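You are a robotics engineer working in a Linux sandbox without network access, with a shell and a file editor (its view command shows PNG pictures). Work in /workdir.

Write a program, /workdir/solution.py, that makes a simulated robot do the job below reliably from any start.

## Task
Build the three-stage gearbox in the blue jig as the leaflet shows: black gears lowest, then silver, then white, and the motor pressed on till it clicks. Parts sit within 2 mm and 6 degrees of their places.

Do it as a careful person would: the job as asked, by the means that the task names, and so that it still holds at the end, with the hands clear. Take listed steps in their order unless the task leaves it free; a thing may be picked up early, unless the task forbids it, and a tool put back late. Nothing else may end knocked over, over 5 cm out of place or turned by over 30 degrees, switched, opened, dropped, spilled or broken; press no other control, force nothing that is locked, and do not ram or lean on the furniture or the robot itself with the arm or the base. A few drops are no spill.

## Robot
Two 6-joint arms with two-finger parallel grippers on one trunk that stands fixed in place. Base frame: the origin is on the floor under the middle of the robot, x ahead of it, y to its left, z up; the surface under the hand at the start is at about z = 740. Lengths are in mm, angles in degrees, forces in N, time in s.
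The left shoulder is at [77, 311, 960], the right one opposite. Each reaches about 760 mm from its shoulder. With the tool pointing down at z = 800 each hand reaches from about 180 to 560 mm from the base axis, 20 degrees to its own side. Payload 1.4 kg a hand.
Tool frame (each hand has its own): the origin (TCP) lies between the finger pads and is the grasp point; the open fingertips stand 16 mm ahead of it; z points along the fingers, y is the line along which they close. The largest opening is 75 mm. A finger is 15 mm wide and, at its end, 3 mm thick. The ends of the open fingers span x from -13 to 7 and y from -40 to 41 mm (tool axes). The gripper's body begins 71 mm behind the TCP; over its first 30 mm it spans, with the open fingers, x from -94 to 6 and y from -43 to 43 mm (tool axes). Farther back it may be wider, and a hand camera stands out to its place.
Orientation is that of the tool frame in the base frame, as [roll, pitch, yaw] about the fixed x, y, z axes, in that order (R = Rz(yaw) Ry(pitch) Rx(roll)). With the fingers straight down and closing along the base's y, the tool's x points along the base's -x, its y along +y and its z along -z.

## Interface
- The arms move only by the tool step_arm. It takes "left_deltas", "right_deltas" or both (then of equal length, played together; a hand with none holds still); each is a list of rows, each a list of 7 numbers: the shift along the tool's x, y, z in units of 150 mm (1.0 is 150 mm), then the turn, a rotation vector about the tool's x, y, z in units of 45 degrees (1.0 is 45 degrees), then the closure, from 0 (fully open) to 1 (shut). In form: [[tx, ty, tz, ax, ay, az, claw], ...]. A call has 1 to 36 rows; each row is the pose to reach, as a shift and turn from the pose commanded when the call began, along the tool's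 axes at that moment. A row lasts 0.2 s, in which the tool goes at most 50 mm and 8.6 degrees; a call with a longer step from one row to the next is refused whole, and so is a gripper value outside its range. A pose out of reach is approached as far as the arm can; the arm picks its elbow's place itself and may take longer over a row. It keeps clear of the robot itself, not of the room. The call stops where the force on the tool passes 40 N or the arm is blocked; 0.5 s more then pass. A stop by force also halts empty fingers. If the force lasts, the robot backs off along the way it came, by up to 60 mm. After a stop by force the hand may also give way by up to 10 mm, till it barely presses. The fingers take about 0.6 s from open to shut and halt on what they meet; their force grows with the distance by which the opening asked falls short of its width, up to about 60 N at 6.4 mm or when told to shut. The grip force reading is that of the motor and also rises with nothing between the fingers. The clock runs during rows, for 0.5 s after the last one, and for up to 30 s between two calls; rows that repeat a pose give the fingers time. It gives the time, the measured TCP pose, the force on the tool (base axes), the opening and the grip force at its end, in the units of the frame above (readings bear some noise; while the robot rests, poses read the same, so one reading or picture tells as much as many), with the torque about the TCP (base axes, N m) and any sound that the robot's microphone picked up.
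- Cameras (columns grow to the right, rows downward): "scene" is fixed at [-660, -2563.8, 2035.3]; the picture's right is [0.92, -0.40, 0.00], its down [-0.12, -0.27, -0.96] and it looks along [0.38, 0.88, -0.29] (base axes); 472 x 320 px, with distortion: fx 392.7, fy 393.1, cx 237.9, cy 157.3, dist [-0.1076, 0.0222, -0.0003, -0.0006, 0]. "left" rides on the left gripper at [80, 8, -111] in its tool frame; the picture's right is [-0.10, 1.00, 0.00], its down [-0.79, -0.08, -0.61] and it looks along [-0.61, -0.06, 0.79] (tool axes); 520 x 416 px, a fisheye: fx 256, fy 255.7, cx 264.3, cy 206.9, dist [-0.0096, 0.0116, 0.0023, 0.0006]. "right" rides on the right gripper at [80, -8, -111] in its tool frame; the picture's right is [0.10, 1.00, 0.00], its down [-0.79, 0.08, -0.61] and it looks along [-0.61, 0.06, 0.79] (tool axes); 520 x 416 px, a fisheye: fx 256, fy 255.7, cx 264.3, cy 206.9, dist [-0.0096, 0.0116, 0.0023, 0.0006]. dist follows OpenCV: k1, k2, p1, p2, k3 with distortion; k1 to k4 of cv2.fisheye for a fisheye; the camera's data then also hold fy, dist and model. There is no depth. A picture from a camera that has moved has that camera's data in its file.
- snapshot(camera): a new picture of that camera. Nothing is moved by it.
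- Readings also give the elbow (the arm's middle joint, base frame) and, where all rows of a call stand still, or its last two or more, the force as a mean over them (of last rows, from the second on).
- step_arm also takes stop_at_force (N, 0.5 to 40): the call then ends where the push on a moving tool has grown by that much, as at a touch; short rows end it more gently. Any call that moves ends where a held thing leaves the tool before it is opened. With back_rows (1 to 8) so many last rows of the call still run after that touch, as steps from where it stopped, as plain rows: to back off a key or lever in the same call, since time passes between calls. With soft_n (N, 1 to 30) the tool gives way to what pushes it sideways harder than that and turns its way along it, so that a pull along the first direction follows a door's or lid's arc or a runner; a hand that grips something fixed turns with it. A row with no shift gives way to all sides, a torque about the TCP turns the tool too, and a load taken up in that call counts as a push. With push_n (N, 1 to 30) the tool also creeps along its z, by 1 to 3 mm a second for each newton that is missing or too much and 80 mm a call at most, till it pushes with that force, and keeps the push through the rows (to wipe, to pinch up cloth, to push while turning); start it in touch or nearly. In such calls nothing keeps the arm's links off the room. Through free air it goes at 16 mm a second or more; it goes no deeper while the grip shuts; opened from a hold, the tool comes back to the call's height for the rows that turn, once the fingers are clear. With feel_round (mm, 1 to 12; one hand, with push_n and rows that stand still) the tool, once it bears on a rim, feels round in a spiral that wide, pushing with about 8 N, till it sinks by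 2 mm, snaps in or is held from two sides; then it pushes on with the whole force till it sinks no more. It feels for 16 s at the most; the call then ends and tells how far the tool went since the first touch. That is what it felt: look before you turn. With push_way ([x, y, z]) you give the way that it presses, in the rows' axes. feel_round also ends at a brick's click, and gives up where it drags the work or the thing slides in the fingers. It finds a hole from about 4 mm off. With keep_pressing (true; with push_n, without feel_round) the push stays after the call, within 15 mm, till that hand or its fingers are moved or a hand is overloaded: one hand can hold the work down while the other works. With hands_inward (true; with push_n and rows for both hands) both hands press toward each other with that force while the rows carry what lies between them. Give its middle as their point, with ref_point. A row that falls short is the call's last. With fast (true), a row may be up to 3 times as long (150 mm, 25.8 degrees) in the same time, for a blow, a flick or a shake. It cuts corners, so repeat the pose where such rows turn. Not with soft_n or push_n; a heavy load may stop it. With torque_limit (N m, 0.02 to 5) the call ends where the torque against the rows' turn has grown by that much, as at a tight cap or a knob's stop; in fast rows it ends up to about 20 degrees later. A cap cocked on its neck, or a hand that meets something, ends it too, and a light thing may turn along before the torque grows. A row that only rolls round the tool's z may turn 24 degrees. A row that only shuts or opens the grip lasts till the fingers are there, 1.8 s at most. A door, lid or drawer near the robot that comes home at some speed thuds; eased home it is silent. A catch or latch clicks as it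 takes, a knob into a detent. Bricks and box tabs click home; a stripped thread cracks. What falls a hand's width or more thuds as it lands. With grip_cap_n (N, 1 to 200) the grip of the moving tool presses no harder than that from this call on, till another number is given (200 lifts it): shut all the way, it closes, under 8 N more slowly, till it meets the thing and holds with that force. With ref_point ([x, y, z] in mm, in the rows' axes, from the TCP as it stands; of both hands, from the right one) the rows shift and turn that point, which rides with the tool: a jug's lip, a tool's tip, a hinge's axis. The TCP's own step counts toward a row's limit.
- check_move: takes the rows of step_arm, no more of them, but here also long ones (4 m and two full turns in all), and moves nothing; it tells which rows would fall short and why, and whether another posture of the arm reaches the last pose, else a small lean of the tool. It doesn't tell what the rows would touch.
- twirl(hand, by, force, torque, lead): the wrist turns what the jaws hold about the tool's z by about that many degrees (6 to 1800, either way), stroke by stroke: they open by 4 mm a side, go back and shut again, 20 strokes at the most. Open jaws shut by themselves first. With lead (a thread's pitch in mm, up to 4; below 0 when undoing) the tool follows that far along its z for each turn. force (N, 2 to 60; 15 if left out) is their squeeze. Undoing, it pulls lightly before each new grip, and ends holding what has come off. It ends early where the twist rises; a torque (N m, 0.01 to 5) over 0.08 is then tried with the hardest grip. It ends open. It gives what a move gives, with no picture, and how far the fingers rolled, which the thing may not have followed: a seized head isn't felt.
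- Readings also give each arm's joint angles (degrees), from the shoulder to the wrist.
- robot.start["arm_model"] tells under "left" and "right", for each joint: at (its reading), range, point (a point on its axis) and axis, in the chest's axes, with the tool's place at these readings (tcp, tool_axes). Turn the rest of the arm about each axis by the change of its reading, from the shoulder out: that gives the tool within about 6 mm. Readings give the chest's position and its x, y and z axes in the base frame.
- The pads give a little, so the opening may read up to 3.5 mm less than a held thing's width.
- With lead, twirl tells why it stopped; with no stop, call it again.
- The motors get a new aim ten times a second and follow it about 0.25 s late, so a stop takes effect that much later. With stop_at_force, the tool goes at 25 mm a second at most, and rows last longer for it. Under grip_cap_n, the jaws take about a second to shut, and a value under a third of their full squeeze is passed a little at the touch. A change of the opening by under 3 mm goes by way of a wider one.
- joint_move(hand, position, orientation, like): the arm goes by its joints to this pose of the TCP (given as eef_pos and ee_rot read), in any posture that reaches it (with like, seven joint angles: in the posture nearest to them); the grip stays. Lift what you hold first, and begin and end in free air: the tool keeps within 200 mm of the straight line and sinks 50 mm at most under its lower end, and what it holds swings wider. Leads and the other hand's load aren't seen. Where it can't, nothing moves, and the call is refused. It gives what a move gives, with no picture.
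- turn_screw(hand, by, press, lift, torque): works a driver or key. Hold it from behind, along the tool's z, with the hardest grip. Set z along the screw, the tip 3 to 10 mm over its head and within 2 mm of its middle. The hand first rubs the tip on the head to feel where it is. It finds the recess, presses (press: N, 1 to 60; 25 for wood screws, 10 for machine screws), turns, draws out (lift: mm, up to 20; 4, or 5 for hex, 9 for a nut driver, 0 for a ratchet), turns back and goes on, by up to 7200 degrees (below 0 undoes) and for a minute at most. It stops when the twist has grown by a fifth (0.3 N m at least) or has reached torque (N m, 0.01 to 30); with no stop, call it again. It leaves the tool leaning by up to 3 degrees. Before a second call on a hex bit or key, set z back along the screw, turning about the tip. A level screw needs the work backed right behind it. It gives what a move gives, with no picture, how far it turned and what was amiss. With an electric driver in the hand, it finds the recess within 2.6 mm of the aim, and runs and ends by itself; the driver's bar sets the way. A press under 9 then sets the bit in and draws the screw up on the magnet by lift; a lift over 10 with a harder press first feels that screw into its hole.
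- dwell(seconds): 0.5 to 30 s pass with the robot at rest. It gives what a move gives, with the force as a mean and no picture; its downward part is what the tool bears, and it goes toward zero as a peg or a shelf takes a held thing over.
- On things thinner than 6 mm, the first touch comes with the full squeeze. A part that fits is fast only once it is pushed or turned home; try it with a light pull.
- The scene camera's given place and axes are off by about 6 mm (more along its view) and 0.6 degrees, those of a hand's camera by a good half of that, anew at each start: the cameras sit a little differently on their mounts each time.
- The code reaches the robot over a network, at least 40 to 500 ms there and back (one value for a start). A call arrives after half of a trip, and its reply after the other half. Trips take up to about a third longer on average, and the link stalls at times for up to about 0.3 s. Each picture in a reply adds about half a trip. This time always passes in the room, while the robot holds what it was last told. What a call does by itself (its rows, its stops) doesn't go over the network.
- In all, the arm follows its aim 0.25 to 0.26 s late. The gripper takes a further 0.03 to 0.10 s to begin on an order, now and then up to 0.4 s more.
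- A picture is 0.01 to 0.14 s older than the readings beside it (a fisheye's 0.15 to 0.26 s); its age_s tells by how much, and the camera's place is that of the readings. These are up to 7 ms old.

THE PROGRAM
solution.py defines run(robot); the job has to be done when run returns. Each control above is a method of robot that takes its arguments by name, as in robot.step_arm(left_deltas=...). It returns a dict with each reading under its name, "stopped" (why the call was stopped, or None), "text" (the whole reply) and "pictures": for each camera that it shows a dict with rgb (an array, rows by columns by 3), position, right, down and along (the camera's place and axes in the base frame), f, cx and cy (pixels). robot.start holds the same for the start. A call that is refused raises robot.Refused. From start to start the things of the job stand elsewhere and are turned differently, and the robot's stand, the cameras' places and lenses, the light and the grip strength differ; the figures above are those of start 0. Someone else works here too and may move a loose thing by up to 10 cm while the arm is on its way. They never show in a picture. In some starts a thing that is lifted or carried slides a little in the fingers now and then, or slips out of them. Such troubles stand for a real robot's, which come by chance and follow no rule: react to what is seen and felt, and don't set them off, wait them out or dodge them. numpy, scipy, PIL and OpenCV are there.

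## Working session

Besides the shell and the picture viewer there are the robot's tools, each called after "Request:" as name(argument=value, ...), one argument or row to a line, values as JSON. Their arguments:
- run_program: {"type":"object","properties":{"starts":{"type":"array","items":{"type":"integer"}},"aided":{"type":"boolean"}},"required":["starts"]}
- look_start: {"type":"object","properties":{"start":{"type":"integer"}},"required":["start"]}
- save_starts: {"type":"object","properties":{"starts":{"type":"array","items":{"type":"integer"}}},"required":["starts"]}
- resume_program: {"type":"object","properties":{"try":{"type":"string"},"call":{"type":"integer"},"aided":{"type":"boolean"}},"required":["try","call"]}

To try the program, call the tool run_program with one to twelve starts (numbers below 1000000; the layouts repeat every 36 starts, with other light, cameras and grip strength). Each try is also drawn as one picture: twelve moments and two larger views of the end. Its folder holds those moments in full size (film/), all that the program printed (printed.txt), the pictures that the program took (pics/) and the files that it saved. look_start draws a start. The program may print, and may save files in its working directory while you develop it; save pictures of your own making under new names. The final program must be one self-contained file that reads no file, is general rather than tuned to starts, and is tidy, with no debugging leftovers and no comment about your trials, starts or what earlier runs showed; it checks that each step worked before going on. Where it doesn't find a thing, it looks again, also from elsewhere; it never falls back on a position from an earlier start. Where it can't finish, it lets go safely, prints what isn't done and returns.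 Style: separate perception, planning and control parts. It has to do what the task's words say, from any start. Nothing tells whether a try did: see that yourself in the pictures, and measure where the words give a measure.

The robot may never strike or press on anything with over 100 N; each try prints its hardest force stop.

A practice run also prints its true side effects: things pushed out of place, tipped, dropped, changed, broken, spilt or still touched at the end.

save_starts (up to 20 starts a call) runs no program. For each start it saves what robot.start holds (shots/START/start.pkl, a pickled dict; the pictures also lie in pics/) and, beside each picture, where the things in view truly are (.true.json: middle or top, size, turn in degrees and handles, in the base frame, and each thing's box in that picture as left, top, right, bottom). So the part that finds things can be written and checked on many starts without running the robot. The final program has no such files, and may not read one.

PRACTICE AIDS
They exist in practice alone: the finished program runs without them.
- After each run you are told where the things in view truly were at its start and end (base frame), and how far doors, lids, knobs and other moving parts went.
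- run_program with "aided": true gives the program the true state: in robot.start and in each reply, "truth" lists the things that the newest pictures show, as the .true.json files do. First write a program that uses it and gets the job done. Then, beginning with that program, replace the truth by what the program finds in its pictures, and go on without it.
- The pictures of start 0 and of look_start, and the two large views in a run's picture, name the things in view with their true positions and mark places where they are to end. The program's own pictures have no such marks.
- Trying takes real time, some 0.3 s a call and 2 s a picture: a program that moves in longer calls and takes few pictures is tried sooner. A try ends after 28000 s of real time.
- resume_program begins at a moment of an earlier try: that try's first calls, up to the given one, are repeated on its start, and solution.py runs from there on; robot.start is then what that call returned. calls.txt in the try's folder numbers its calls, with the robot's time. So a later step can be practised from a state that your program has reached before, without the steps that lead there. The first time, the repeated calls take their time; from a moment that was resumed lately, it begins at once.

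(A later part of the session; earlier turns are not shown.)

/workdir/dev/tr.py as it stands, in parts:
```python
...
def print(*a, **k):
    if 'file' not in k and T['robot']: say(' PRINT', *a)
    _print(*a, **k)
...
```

Request:
run_program(
  starts=[264,265,266,267,268,269,270,271,272,273],
  aided=false,
)

```text
start 264: the program ran to its end; ended at 1053 s after 622 calls; force stops 0; side effects: none; picture: runs/040_start264/film.png
truly, at the start (base frame, mm): gear cover middle [233.0, 160.0, 759.0], turned 32.0 degrees; ball bearing middle [301.0, -392.0, 744.0], turned -92.0 degrees; output spindle middle [208.0, -84.0, 770.0], turned -52.0 degrees; black planet gear middle [436.0, -56.0, 745.0], turned -9.0 degrees; black planet gear middle [477.0, -194.0, 745.0], turned 94.0 degrees; black planet gear middle [332.0, -238.0, 745.0], turned -35.0 degrees; black ring gear middle [258.0, -212.0, 752.0], turned 9.0 degrees; planet carrier middle [351.0, 248.0, 752.0], turned -169.0 degrees; silver planet gear middle [445.0, -233.0, 745.0], turned -105.0 degrees; silver planet gear middle [297.0, -68.0, 745.0], turned -88.0 degrees; silver ring gear middle [287.0, -596.0, 750.0], turned -125.0 degrees; planet carrier middle [347.0, 158.0, 758.0], turned -122.0 degrees; white planet gear middle [549.0, -312.0, 745.0], turned -75.0 degrees; white planet gear middle [550.0, -461.0, 745.0], turned 17.0 degrees; white planet gear middle [457.0, -157.0, 745.0], turned 127.0 degrees; white ring gear middle [225.0, -347.0, 750.0], turned 98.0 degrees
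truly, at the end (base frame, mm): gear cover middle [374.0, -150.0, 781.0], turned -90.0 degrees; black ring gear middle [374.0, -150.0, 808.0], turned -90.0 degrees; silver ring gear middle [374.0, -150.0, 824.0], turned -90.0 degrees; planet carrier middle [373.0, -149.0, 832.0], turned 151.0 degrees; white planet gear middle [364.0, -135.0, 839.0], turned 124.0 degrees; white ring gear middle [373.0, -150.0, 839.0], turned 90.0 degrees; geared motor middle [373.0, -150.0, 874.0], turned 90.0 degrees; gear tray middle [435.0, -365.0, 746.0], turned -90.0 degrees
The cover is tried again: stopped in row 8 (right hand): the held thing left the tool; the commanded pose is now the measured one.
The gearbox is built.

start 265: the program ran to its end; ended at 1298 s after 757 calls; force stops 0; side effects: none; picture: runs/040_start265/film.png
truly, at the start (base frame, mm): gear cover middle [471.0, 131.0, 759.0], turned -50.0 degrees; ball bearing middle [245.0, -85.0, 744.0], turned 6.0 degrees; output spindle middle [289.0, -16.0, 770.0], turned -141.0 degrees; black planet gear middle [502.0, -239.0, 749.0], turned 79.0 degrees; black planet gear middle [358.0, -227.0, 745.0], turned 121.0 degrees; black planet gear middle [497.0, -382.0, 745.0], turned -148.0 degrees; black ring gear middle [350.0, -157.0, 752.0], turned -81.0 degrees; planet carrier middle [448.0, 280.0, 758.0], turned -21.0 degrees; silver planet gear middle [601.0, -120.0, 745.0], turned -18.0 degrees; silver planet gear middle [375.0, -43.0, 745.0], turned 69.0 degrees; silver planet gear middle [470.0, -139.0, 749.0], turned -173.0 degrees; silver ring gear middle [392.0, -436.0, 750.0], turned -88.0 degrees; planet carrier middle [576.0, 138.0, 752.0], turned -49.0 degrees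; white planet gear middle [650.0, -212.0, 745.0], turned -128.0 degrees; white planet gear middle [475.0, -297.0, 745.0], turned 156.0 degrees; white planet gear middle [525.0, 55.0, 745.0], turned -72.0 degrees
truly, at the end (base frame, mm): gear cover middle [510.0, 192.0, 762.0], turned -30.0 degrees; black planet gear middle [502.0, -239.0, 749.0], turned 79.0 degrees; black planet gear middle [358.0, -227.0, 745.0], turned 121.0 degrees; black planet gear middle [497.0, -382.0, 745.0], turned -148.0 degrees; black ring gear middle [350.0, -157.0, 752.0], turned -81.0 degrees; planet carrier middle [448.0, 280.0, 758.0], turned -21.0 degrees; silver ring gear middle [392.0, -436.0, 750.0], turned -88.0 degrees; planet carrier middle [576.0, 138.0, 752.0], turned -49.0 degrees; white planet gear middle [475.0, -297.0, 745.0], turned 156.0 degrees; white ring gear middle [276.0, -318.0, 750.0], turned 165.0 degrees; geared motor middle [335.0, 260.0, 784.0], turned -166.0 degrees
The cover is tried again: stopped in row 11 (left hand): the held thing left the tool; the commanded pose is now the measured one.
The cover has not gone home.
The cover is tried again: it is not to be found.
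The cover is tried again: it is not to be found.
The cover is tried again: it is not to be found.
The cover is tried again: it is not to be found.
The cover is tried again: it is not to be found.
The cover is tried again: it is not to be found.
The cover is tried again: it is not to be found.
The cover is tried again: it is not to be found.
The cover is tried again: it is not to be found.
The cover is tried again: it is not to be found.
The cover is tried again: it is not to be found.
The cover is tried again: it is not to be found.
Not finished: the cover could not be fitted. Still to fit: cover, bearing, spindle, black planet 1, black planet 2, black planet 3, black ring, carrier for the silver stage, silver planet 1, silver planet 2, silver planet 3, silver ring, carrier for the white stage, white planet 1, white planet 2, white planet 3, white ring, motor

start 266: the program ran to its end; ended at 1115 s after 679 calls; force stops 0; side effects: none; picture: runs/040_start266/film.png
truly, at the start (base frame, mm): gear cover middle [391.0, -92.0, 759.0], turned 180.0 degrees; ball bearing middle [455.0, -546.0, 744.0], turned -111.0 degrees; output spindle middle [310.0, 154.0, 770.0], turned -158.0 degrees; black planet gear middle [648.0, -420.0, 745.0], turned 30.0 degrees; black planet gear middle [529.0, -591.0, 745.0], turned -5.0 degrees; black ring gear middle [337.0, 5.0, 752.0], turned 80.0 degrees; planet carrier middle [292.0, -149.0, 752.0], turned -147.0 degrees; silver planet gear middle [624.0, -198.0, 745.0], turned -98.0 degrees; silver planet gear middle [557.0, -70.0, 745.0], turned 16.0 degrees; silver planet gear middle [681.0, -596.0, 745.0], turned 117.0 degrees; silver ring gear middle [312.0, -521.0, 750.0], turned -88.0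 degrees; planet carrier middle [476.0, -38.0, 752.0], turned -70.0 degrees; white planet gear middle [435.0, -246.0, 745.0], turned -21.0 degrees; white planet gear middle [541.0, -235.0, 745.0], turned 7.0 degrees; white planet gear middle [389.0, -326.0, 749.0], turned 1.0 degrees; white ring gear middle [277.0, -354.0, 750.0], turned 69.0 degrees
truly, at the end (base frame, mm): gear cover middle [475.0, -150.0, 781.0], turned 90.0 degrees; black ring gear middle [474.0, -150.0, 808.0], turned 90.0 degrees; planet carrier middle [474.0, -150.0, 832.0], turned 152.0 degrees; silver ring gear middle [474.0, -150.0, 824.0], turned -90.0 degrees; white planet gear middle [465.0, -136.0, 839.0], turned 19.0 degrees; white planet gear middle [466.0, -164.0, 839.0], turned 20.0 degrees; white planet gear middle [489.0, -149.0, 839.0], turned 19.0 degrees; white ring gear middle [474.0, -150.0, 839.0], turned 91.0 degrees; geared motor middle [474.0, -150.0, 874.0], turned -88.0 degrees; gear tray middle [462.0, -387.0, 746.0], turned -86.0 degrees
The gearbox is built.

start 267: the program ran to its end; ended at 1103 s after 635 calls; force stops 0; side effects: none; picture: runs/040_start267/film.png
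truly, at the start (base frame, mm): gear cover middle [549.0, 167.0, 765.0], turned 34.0 degrees; ball bearing middle [546.0, -362.0, 744.0], turned 120.0 degrees; output spindle middle [303.0, -60.0, 770.0], turned 175.0 degrees; black planet gear middle [597.0, -61.0, 745.0], turned 85.0 degrees; black planet gear middle [459.0, -166.0, 749.0], turned -167.0 degrees; black planet gear middle [544.0, -299.0, 749.0], turned 156.0 degrees; black ring gear middle [589.0, 37.0, 752.0], turned 36.0 degrees; planet carrier middle [333.0, 155.0, 752.0], turned -161.0 degrees; silver planet gear middle [354.0, -228.0, 745.0], turned 85.0 degrees; silver planet gear middle [504.0, -399.0, 745.0], turned -12.0 degrees; silver planet gear middle [380.0, -275.0, 745.0], turned -60.0 degrees; silver ring gear middle [362.0, -396.0, 750.0], turned 103.0 degrees; planet carrier middle [550.0, 399.0, 752.0], turned 28.0 degrees; white planet gear middle [317.0, -228.0, 745.0], turned 48.0 degrees; white planet gear middle [318.0, 57.0, 745.0], turned -3.0 degrees; white planet gear middle [375.0, 71.0, 745.0], turned -120.0 degrees
truly, at the end (base frame, mm): gear cover middle [475.0, -1.0, 781.0], turned -90.0 degrees; black ring gear middle [475.0, 0.0, 808.0], turned 90.0 degrees; silver ring gear middle [474.0, 0.0, 824.0], turned 90.0 degrees; planet carrier middle [475.0, 0.0, 832.0], turned 29.0 degrees; white planet gear middle [467.0, -14.0, 839.0], turned 63.0 degrees; white planet gear middle [467.0, 14.0, 839.0], turned -109.0 degrees; white ring gear middle [474.0, 0.0, 839.0], turned 90.0 degrees; geared motor middle [474.0, 0.0, 874.0], turned 89.0 degrees
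The gearbox is built.

start 268: the program ran to its end; ended at 1309 s after 683 calls; force stops 0; side effects: none; picture: runs/040_start268/film.png
truly, at the start (base frame, mm): gear cover middle [581.0, 450.0, 763.0], turned -46.0 degrees; ball bearing middle [428.0, -310.0, 744.0], turned -33.0 degrees; output spindle middle [299.0, 122.0, 770.0], turned 166.0 degrees; black planet gear middle [377.0, 18.0, 745.0], turned 121.0 degrees; black planet gear middle [534.0, -294.0, 745.0], turned 179.0 degrees; black planet gear middle [375.0, -160.0, 745.0], turned 45.0 degrees; black ring gear middle [603.0, 108.0, 752.0], turned 83.0 degrees; planet carrier middle [298.0, -29.0, 752.0], turned -138.0 degrees; silver planet gear middle [362.0, -213.0, 745.0], turned -30.0 degrees; silver planet gear middle [391.0, -73.0, 745.0], turned -66.0 degrees; silver planet gear middle [397.0, -123.0, 745.0], turned -120.0 degrees; silver ring gear middle [346.0, -462.0, 750.0], turned 19.0 degrees; planet carrier middle [487.0, 380.0, 758.0], turned -167.0 degrees; white planet gear middle [409.0, -259.0, 745.0], turned -111.0 degrees; white planet gear middle [500.0, 140.0, 745.0], turned 115.0 degrees; white planet gear middle [317.0, -89.0, 745.0], turned -21.0 degrees
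truly, at the end (base frame, mm): gear cover middle [475.0, 50.0, 781.0], turned -91.0 degrees; black ring gear middle [475.0, 49.0, 808.0], turned 89.0 degrees; silver ring gear middle [474.0, 50.0, 824.0], turned 89.0 degrees; planet carrier middle [475.0, 50.0, 832.0], turned 147.0 degrees; white planet gear middle [468.0, 64.0, 839.0], turned -75.0 degrees; white ring gear middle [474.0, 50.0, 839.0], turned 89.0 degrees; geared motor middle [474.0, 50.0, 874.0], turned 89.0 degrees
The gearbox is built.

start 269: the program ran to its end; ended at 2717 s after 1307 calls; force stops 0; side effects: none; picture: runs/040_start269/film.png
truly, at the start (base frame, mm): gear cover middle [605.0, 273.0, 762.0], turned 108.0 degrees; ball bearing middle [292.0, -322.0, 744.0], turned -118.0 degrees; output spindle middle [668.0, 320.0, 770.0], turned -165.0 degrees; black planet gear middle [556.0, -372.0, 745.0], turned -155.0 degrees; black planet gear middle [291.0, -45.0, 745.0], turned -139.0 degrees; black planet gear middle [690.0, -266.0, 745.0], turned -83.0 degrees; black ring gear middle [338.0, 37.0, 752.0], turned 149.0 degrees; planet carrier middle [465.0, 428.0, 758.0], turned -34.0 degrees; silver planet gear middle [347.0, 137.0, 745.0], turned 126.0 degrees; silver planet gear middle [488.0, -80.0, 749.0], turned 84.0 degrees; silver planet gear middle [475.0, -380.0, 745.0], turned -32.0 degrees; silver ring gear middle [369.0, -163.0, 750.0], turned -68.0 degrees; planet carrier middle [363.0, 433.0, 752.0], turned 7.0 degrees; white planet gear middle [418.0, 23.0, 745.0], turned 142.0 degrees; white planet gear middle [600.0, -29.0, 745.0], turned 100.0 degrees; white planet gear middle [552.0, -135.0, 749.0], turned -136.0 degrees
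truly, at the end (base frame, mm): gear cover middle [475.0, 50.0, 781.0], turned 90.0 degrees; black ring gear middle [474.0, 50.0, 808.0], turned 90.0 degrees; planet carrier middle [474.0, 51.0, 832.0], turned -98.0 degrees; silver ring gear middle [474.0, 50.0, 824.0], turned -90.0 degrees; white planet gear middle [465.0, 39.0, 839.0], turned 90.0 degrees; white planet gear middle [490.0, 49.0, 839.0], turned 98.0 degrees; white planet gear middle [468.0, 66.0, 839.0], turned -119.0 degrees; white ring gear middle [474.0, 50.0, 840.0], turned -90.0 degrees; geared motor middle [605.0, 65.0, 764.0], turned 34.0 degrees
The cover is tried again: it is not under the hand.
The motor is tried again: it could not be taken.
The motor is tried again: it could not be taken.
The motor is tried again: it could not be taken.
The motor is tried again: it could not be taken.
Not finished: the motor could not be fitted. Still to fit: motor

start 270: the program ran to its end; ended at 1217 s after 664 calls; force stops 0; side effects: none; picture: runs/040_start270/film.png
truly, at the start (base frame, mm): gear cover middle [631.0, -118.0, 759.0], turned -132.0 degrees; ball bearing middle [524.0, -521.0, 744.0], turned 6.0 degrees; output spindle middle [733.0, 158.0, 770.0], turned 177.0 degrees; black planet gear middle [732.0, -419.0, 745.0], turned -106.0 degrees; black planet gear middle [360.0, -185.0, 745.0], turned 167.0 degrees; black planet gear middle [437.0, -447.0, 745.0], turned -85.0 degrees; black ring gear middle [416.0, -20.0, 752.0], turned -67.0 degrees; planet carrier middle [593.0, -8.0, 752.0], turned -56.0 degrees; silver planet gear middle [373.0, -241.0, 745.0], turned 5.0 degrees; silver planet gear middle [488.0, -449.0, 745.0], turned -178.0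 degrees; silver ring gear middle [631.0, -554.0, 750.0], turned 172.0 degrees; planet carrier middle [461.0, 134.0, 758.0], turned 0.0 degrees; white planet gear middle [418.0, -594.0, 745.0], turned 42.0 degrees; white planet gear middle [474.0, -354.0, 745.0], turned 60.0 degrees; white planet gear middle [436.0, -199.0, 745.0], turned -104.0 degrees; white ring gear middle [403.0, -351.0, 750.0], turned 0.0 degrees
truly, at the end (base frame, mm): gear cover middle [525.0, -100.0, 781.0], turned -90.0 degrees; black ring gear middle [525.0, -100.0, 808.0], turned -90.0 degrees; planet carrier middle [525.0, -99.0, 832.0], turned -91.0 degrees; silver ring gear middle [524.0, -99.0, 824.0], turned -90.0 degrees; white planet gear middle [517.0, -85.0, 839.0], turned 99.0 degrees; white planet gear middle [541.0, -100.0, 839.0], turned 87.0 degrees; white planet gear middle [517.0, -113.0, 839.0], turned -103.0 degrees; white ring gear middle [524.0, -99.0, 839.0], turned 90.0 degrees; geared motor middle [524.0, -99.0, 874.0], turned -90.0 degrees
The gearbox is built.

start 271: the program ran to its end; ended at 1157 s after 630 calls; force stops 0; side effects: none; picture: runs/040_start271/film.png
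truly, at the start (base frame, mm): gear cover middle [490.0, -66.0, 759.0], turned -124.0 degrees; ball bearing middle [610.0, -444.0, 744.0], turned -12.0 degrees; output spindle middle [323.0, 118.0, 776.0], turned -149.0 degrees; black planet gear middle [195.0, -73.0, 745.0], turned -54.0 degrees; black planet gear middle [395.0, -358.0, 749.0], turned 163.0 degrees; black planet gear middle [265.0, -488.0, 745.0], turned -135.0 degrees; black ring gear middle [402.0, -483.0, 752.0], turned -179.0 degrees; planet carrier middle [398.0, 3.0, 752.0], turned 30.0 degrees; silver planet gear middle [524.0, -177.0, 745.0], turned -7.0 degrees; silver planet gear middle [682.0, -332.0, 745.0], turned 154.0 degrees; silver planet gear middle [307.0, -229.0, 745.0], turned -33.0 degrees; silver ring gear middle [369.0, -609.0, 750.0], turned 32.0 degrees; planet carrier middle [267.0, 208.0, 752.0], turned 161.0 degrees; white planet gear middle [266.0, -99.0, 745.0], turned -164.0 degrees; white planet gear middle [226.0, -161.0, 745.0], turned -16.0 degrees; white planet gear middle [471.0, -246.0, 749.0], turned 165.0 degrees
truly, at the end (base frame, mm): gear cover middle [375.0, -100.0, 781.0], turned -90.0 degrees; output spindle middle [375.0, -100.0, 783.0], turned 150.0 degrees; black planet gear middle [391.0, -100.0, 809.0], turned -130.0 degrees; black planet gear middle [366.0, -114.0, 809.0], turned -56.0 degrees; black ring gear middle [374.0, -101.0, 808.0], turned -90.0 degrees; planet carrier middle [374.0, -100.0, 817.0], turned 29.0 degrees; silver planet gear middle [367.0, -87.0, 824.0], turned 21.0 degrees; silver ring gear middle [374.0, -101.0, 824.0], turned 90.0 degrees; white planet gear middle [366.0, -87.0, 839.0], turned 167.0 degrees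; white planet gear middle [366.0, -115.0, 839.0], turned 63.0 degrees; white planet gear middle [390.0, -101.0, 839.0], turned -172.0 degrees; white ring gear middle [374.0, -101.0, 839.0], turned -90.0 degrees; geared motor middle [374.0, -101.0, 874.0], turned 90.0 degrees; gear tray middle [439.0, -319.0, 746.0], turned -90.0 degrees
The gearbox is built.

start 272: the program ran to its end; ended at 1081 s after 661 calls; force stops 0; side effects: none; picture: runs/040_start272/film.png
truly, at the start (base frame, mm): gear cover middle [530.0, 69.0, 759.0], turned -1.0 degrees; ball bearing middle [545.0, -448.0, 744.0], turned 129.0 degrees; output spindle middle [551.0, 171.0, 770.0], turned -16.0 degrees; black planet gear middle [376.0, -259.0, 745.0], turned 1.0 degrees; black ring gear middle [337.0, -82.0, 752.0], turned -83.0 degrees; planet carrier middle [360.0, 15.0, 752.0], turned -91.0 degrees; silver planet gear middle [447.0, -39.0, 745.0], turned 11.0 degrees; silver planet gear middle [431.0, -326.0, 745.0], turned -14.0 degrees; silver planet gear middle [575.0, -218.0, 745.0], turned -35.0 degrees; silver ring gear middle [236.0, -86.0, 750.0], turned -67.0 degrees; planet carrier middle [301.0, 458.0, 752.0], turned -165.0 degrees; white planet gear middle [253.0, -241.0, 745.0], turned 99.0 degrees; white planet gear middle [309.0, -7.0, 745.0], turned -164.0 degrees; white planet gear middle [418.0, -403.0, 745.0], turned 162.0 degrees; white ring gear middle [318.0, -200.0, 750.0], turned -88.0 degrees; geared motor middle [285.0, 107.0, 778.0], turned 136.0 degrees
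truly, at the end (base frame, mm): gear cover middle [425.0, 50.0, 781.0], turned -90.0 degrees; black ring gear middle [425.0, 50.0, 808.0], turned -90.0 degrees; silver ring gear middle [424.0, 50.0, 824.0], turned -90.0 degrees; white ring gear middle [424.0, 50.0, 839.0], turned -90.0 degrees; geared motor middle [424.0, 50.0, 874.0], turned 90.0 degrees
The white planet 3 is tried again: the fingers do not get down to the floor.
The gearbox is built.

start 273: the program ran to its end; ended at 1060 s after 612 calls; force stops 0; side effects: none; picture: runs/040_start273/film.png
truly, at the start (base frame, mm): gear cover middle [258.0, 97.0, 759.0], turned 109.0 degrees; ball bearing middle [353.0, -432.0, 744.0], turned 111.0 degrees; output spindle middle [406.0, 44.0, 776.0], turned -168.0 degrees; black planet gear middle [523.0, -139.0, 745.0], turned -2.0 degrees; black planet gear middle [455.0, -65.0, 745.0], turned -31.0 degrees; black planet gear middle [594.0, -93.0, 745.0], turned 110.0 degrees; black ring gear middle [309.0, -129.0, 752.0], turned 65.0 degrees; planet carrier middle [519.0, 1.0, 758.0], turned 116.0 degrees; silver planet gear middle [363.0, -340.0, 745.0], turned 57.0 degrees; silver planet gear middle [365.0, -375.0, 745.0], turned -85.0 degrees; silver planet gear middle [497.0, -293.0, 749.0], turned -180.0 degrees; silver ring gear middle [539.0, -562.0, 750.0], turned 149.0 degrees; planet carrier middle [391.0, 298.0, 752.0], turned 42.0 degrees; white planet gear middle [543.0, -175.0, 745.0], turned 31.0 degrees; white planet gear middle [236.0, -497.0, 745.0], turned 115.0 degrees; white planet gear middle [457.0, -434.0, 749.0], turned 53.0 degrees
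truly, at the end (base frame, mm): gear cover middle [424.0, -150.0, 781.0], turned 90.0 degrees; black ring gear middle [424.0, -150.0, 808.0], turned 90.0 degrees; silver ring gear middle [423.0, -151.0, 824.0], turned -90.0 degrees; planet carrier middle [424.0, -151.0, 832.0], turned 28.0 degrees; white planet gear middle [416.0, -165.0, 839.0], turned -137.0 degrees; white planet gear middle [440.0, -151.0, 839.0], turned 99.0 degrees; white ring gear middle [423.0, -150.0, 839.0], turned 90.0 degrees; geared motor middle [423.0, -150.0, 874.0], turned -90.0 degrees; gear tray middle [507.0, -381.0, 746.0], turned -101.0 degrees
The gearbox is built.
```

```bash
cd /workdir && cp solution.py dev/solution_run040.py && grep -n "PATIENCE" solution.py && sed -i '/PATIENCE.*=/s/2700/1550/' solution.py && diff solution.py dev/solution_run040.py
```

```text
2166:    TRIES, PATIENCE = 14, 2700
2193:        return itertools.takewhile(lambda _: self.arm.reply['clock'] < self.PATIENCE, range(count))
2166c2166
<     TRIES, PATIENCE = 14, 1550
---
>     TRIES, PATIENCE = 14, 2700
```

View /workdir/runs/040_start265/film.png

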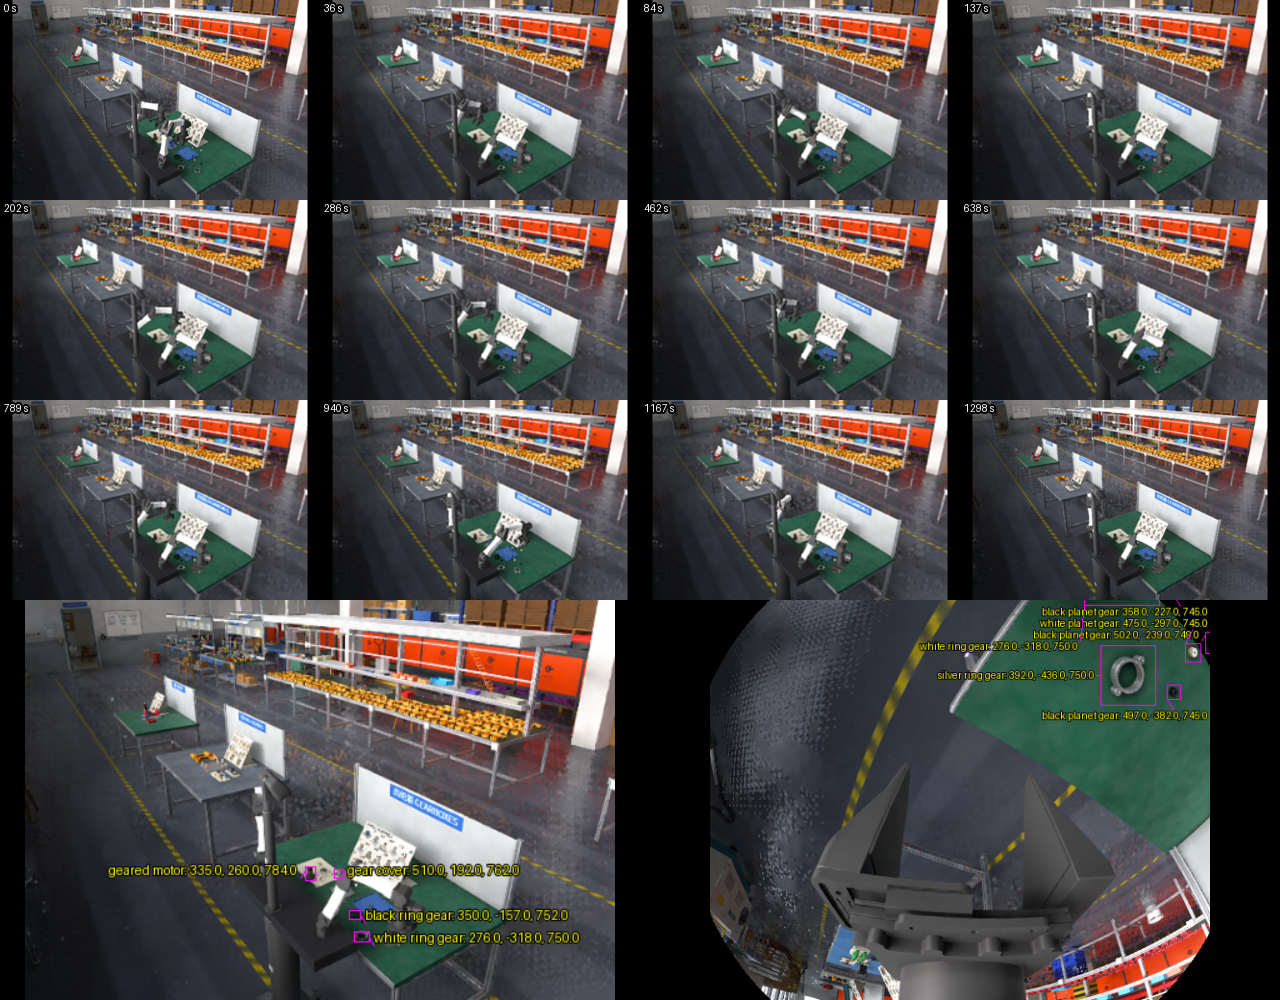

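View /workdir/runs/040_start269/film.png

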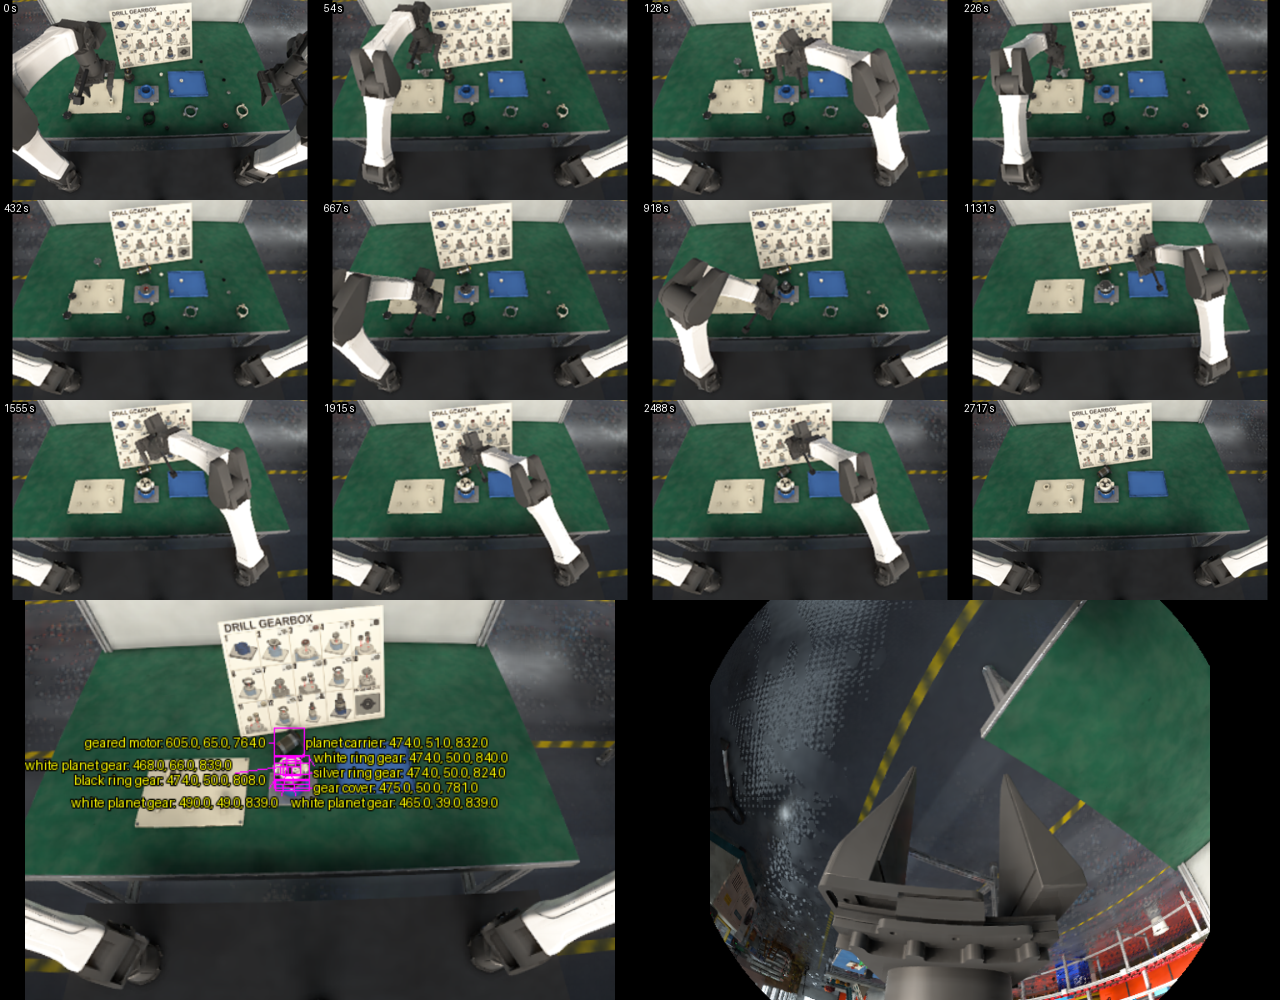

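Request:
run_program(
  starts=[274,275],
  aided=false,
)

```text
start 274: the program ran to its end; ended at 1235 s after 733 calls; force stops 0; side effects: none; picture: runs/041_start274/film.png
truly, at the start (base frame, mm): gear cover middle [336.0, 60.0, 759.0], turned -67.0 degrees; ball bearing middle [559.0, -366.0, 744.0], turned -118.0 degrees; output spindle middle [484.0, 271.0, 776.0], turned -154.0 degrees; black planet gear middle [495.0, 152.0, 745.0], turned 73.0 degrees; black planet gear middle [419.0, -25.0, 745.0], turned -59.0 degrees; black planet gear middle [501.0, -325.0, 745.0], turned -141.0 degrees; black ring gear middle [385.0, -99.0, 752.0], turned -88.0 degrees; planet carrier middle [598.0, 51.0, 752.0], turned -156.0 degrees; silver planet gear middle [384.0, -22.0, 745.0], turned 82.0 degrees; silver planet gear middle [354.0, -207.0, 745.0], turned 35.0 degrees; silver planet gear middle [311.0, -228.0, 745.0], turned 175.0 degrees; silver ring gear middle [386.0, -348.0, 750.0], turned 56.0 degrees; planet carrier middle [365.0, 325.0, 753.0], turned -67.0 degrees; white planet gear middle [545.0, -17.0, 745.0], turned 149.0 degrees; white planet gear middle [413.0, -221.0, 745.0], turned -19.0 degrees; white planet gear middle [613.0, -306.0, 745.0], turned 87.0 degrees
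truly, at the end (base frame, mm): gear cover middle [475.0, 50.0, 781.0], turned -90.0 degrees; black ring gear middle [474.0, 50.0, 808.0], turned -90.0 degrees; silver ring gear middle [474.0, 49.0, 824.0], turned 90.0 degrees; white planet gear middle [465.0, 63.0, 839.0], turned 125.0 degrees; white ring gear middle [474.0, 49.0, 839.0], turned 90.0 degrees; geared motor middle [474.0, 49.0, 874.0], turned -90.0 degrees
The white planet 3 has not gone home.
The gearbox is built.

start 275: the program ran to its end; ended at 1108 s after 637 calls; force stops 0; side effects: none; picture: runs/041_start275/film.png
truly, at the start (base frame, mm): gear cover middle [267.0, -137.0, 759.0], turned 57.0 degrees; ball bearing middle [514.0, -546.0, 744.0], turned -146.0 degrees; output spindle middle [585.0, 11.0, 770.0], turned 113.0 degrees; black planet gear middle [404.0, -10.0, 751.0], turned -27.0 degrees; black planet gear middle [372.0, -368.0, 745.0], turned -70.0 degrees; black planet gear middle [354.0, -304.0, 745.0], turned 69.0 degrees; black ring gear middle [553.0, -186.0, 752.0], turned 48.0 degrees; planet carrier middle [654.0, 161.0, 752.0], turned 177.0 degrees; silver planet gear middle [270.0, -278.0, 745.0], turned 10.0 degrees; silver planet gear middle [578.0, -495.0, 745.0], turned 139.0 degrees; silver planet gear middle [480.0, -672.0, 745.0], turned 12.0 degrees; silver ring gear middle [346.0, -545.0, 750.0], turned 146.0 degrees; planet carrier middle [329.0, -44.0, 752.0], turned 157.0 degrees; white planet gear middle [335.0, -224.0, 745.0], turned -175.0 degrees; white planet gear middle [421.0, -649.0, 745.0], turned 62.0 degrees; white planet gear middle [329.0, -419.0, 745.0], turned 71.0 degrees
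truly, at the end (base frame, mm): gear cover middle [425.0, -150.0, 781.0], turned 90.0 degrees; black ring gear middle [425.0, -150.0, 808.0], turned 90.0 degrees; planet carrier middle [424.0, -150.0, 832.0], turned 151.0 degrees; silver planet gear middle [418.0, -135.0, 824.0], turned -180.0 degrees; silver ring gear middle [424.0, -150.0, 824.0], turned -90.0 degrees; planet carrier middle [425.0, -149.0, 817.0], turned 149.0 degrees; white planet gear middle [440.0, -150.0, 839.0], turned -125.0 degrees; white planet gear middle [416.0, -137.0, 839.0], turned 121.0 degrees; white planet gear middle [416.0, -164.0, 839.0], turned 123.0 degrees; white ring gear middle [424.0, -151.0, 839.0], turned 90.0 degrees; geared motor middle [424.0, -151.0, 874.0], turned -90.0 degrees; gear tray middle [485.0, -365.0, 746.0], turned -90.0 degrees
The bearing is tried again: the fingers do not get down beside it.
The white ring is tried again: it is not under the hand.
The gearbox is built.
```

```bash
cd /workdir && cp dev/solution_run040.py solution.py && grep -n "PATIENCE =" solution.py && python3 -c "import solution; print('imports ok')"
```

```text
2166:    TRIES, PATIENCE = 14, 2700
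imports ok
```

View /workdir/runs/041_start274/film.png

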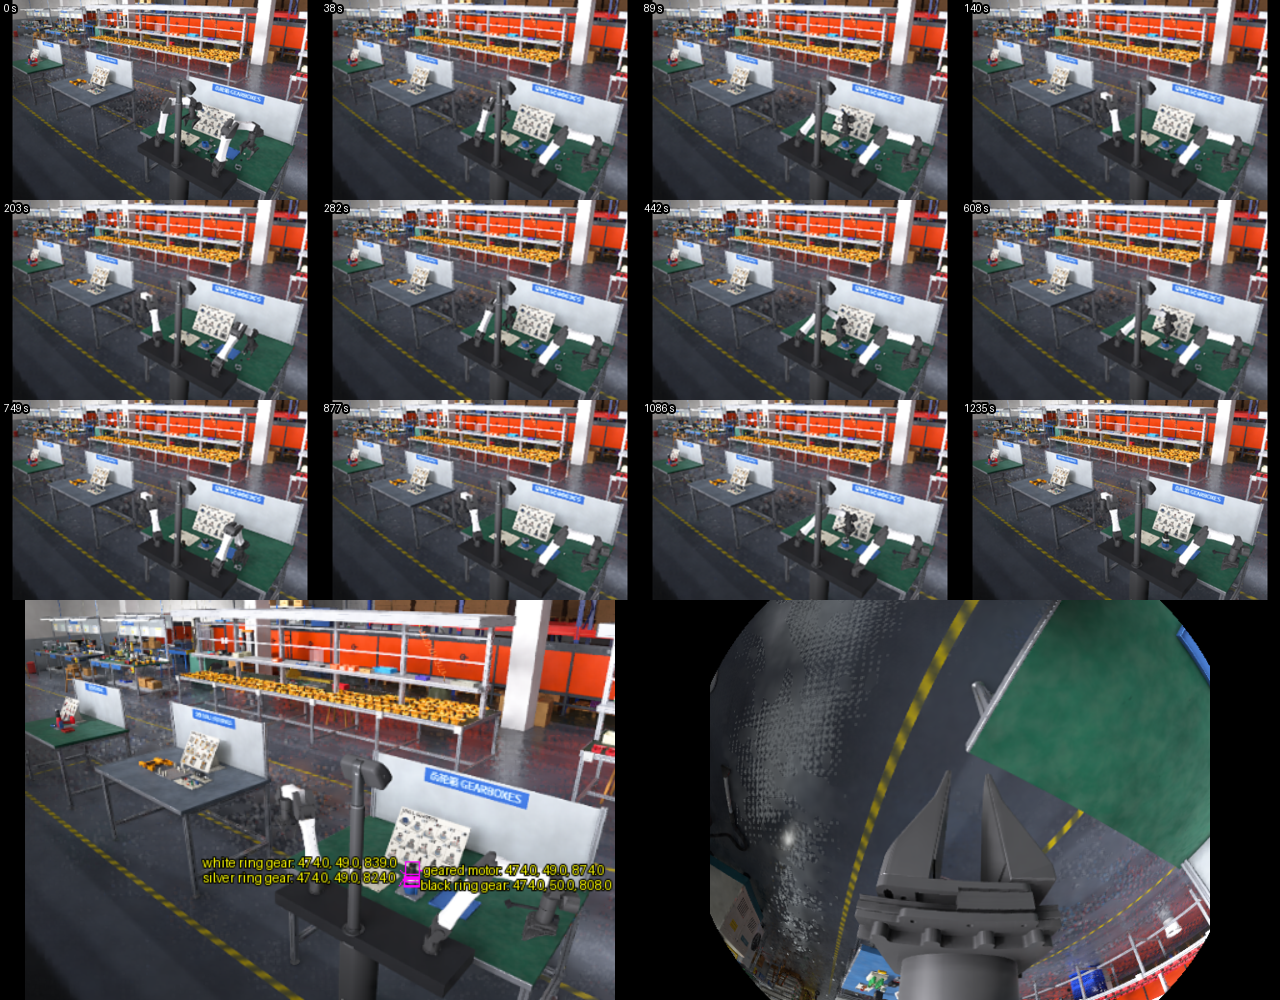

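```bash
cd /workdir && sed -i '/PATIENCE.*=/s/2700/1550/' solution.py && diff solution.py dev/solution_run040.py; python3 -c "import solution; print('imports ok')"
```

```text
2166c2166
<     TRIES, PATIENCE = 14, 1550
---
>     TRIES, PATIENCE = 14, 2700
imports ok
```

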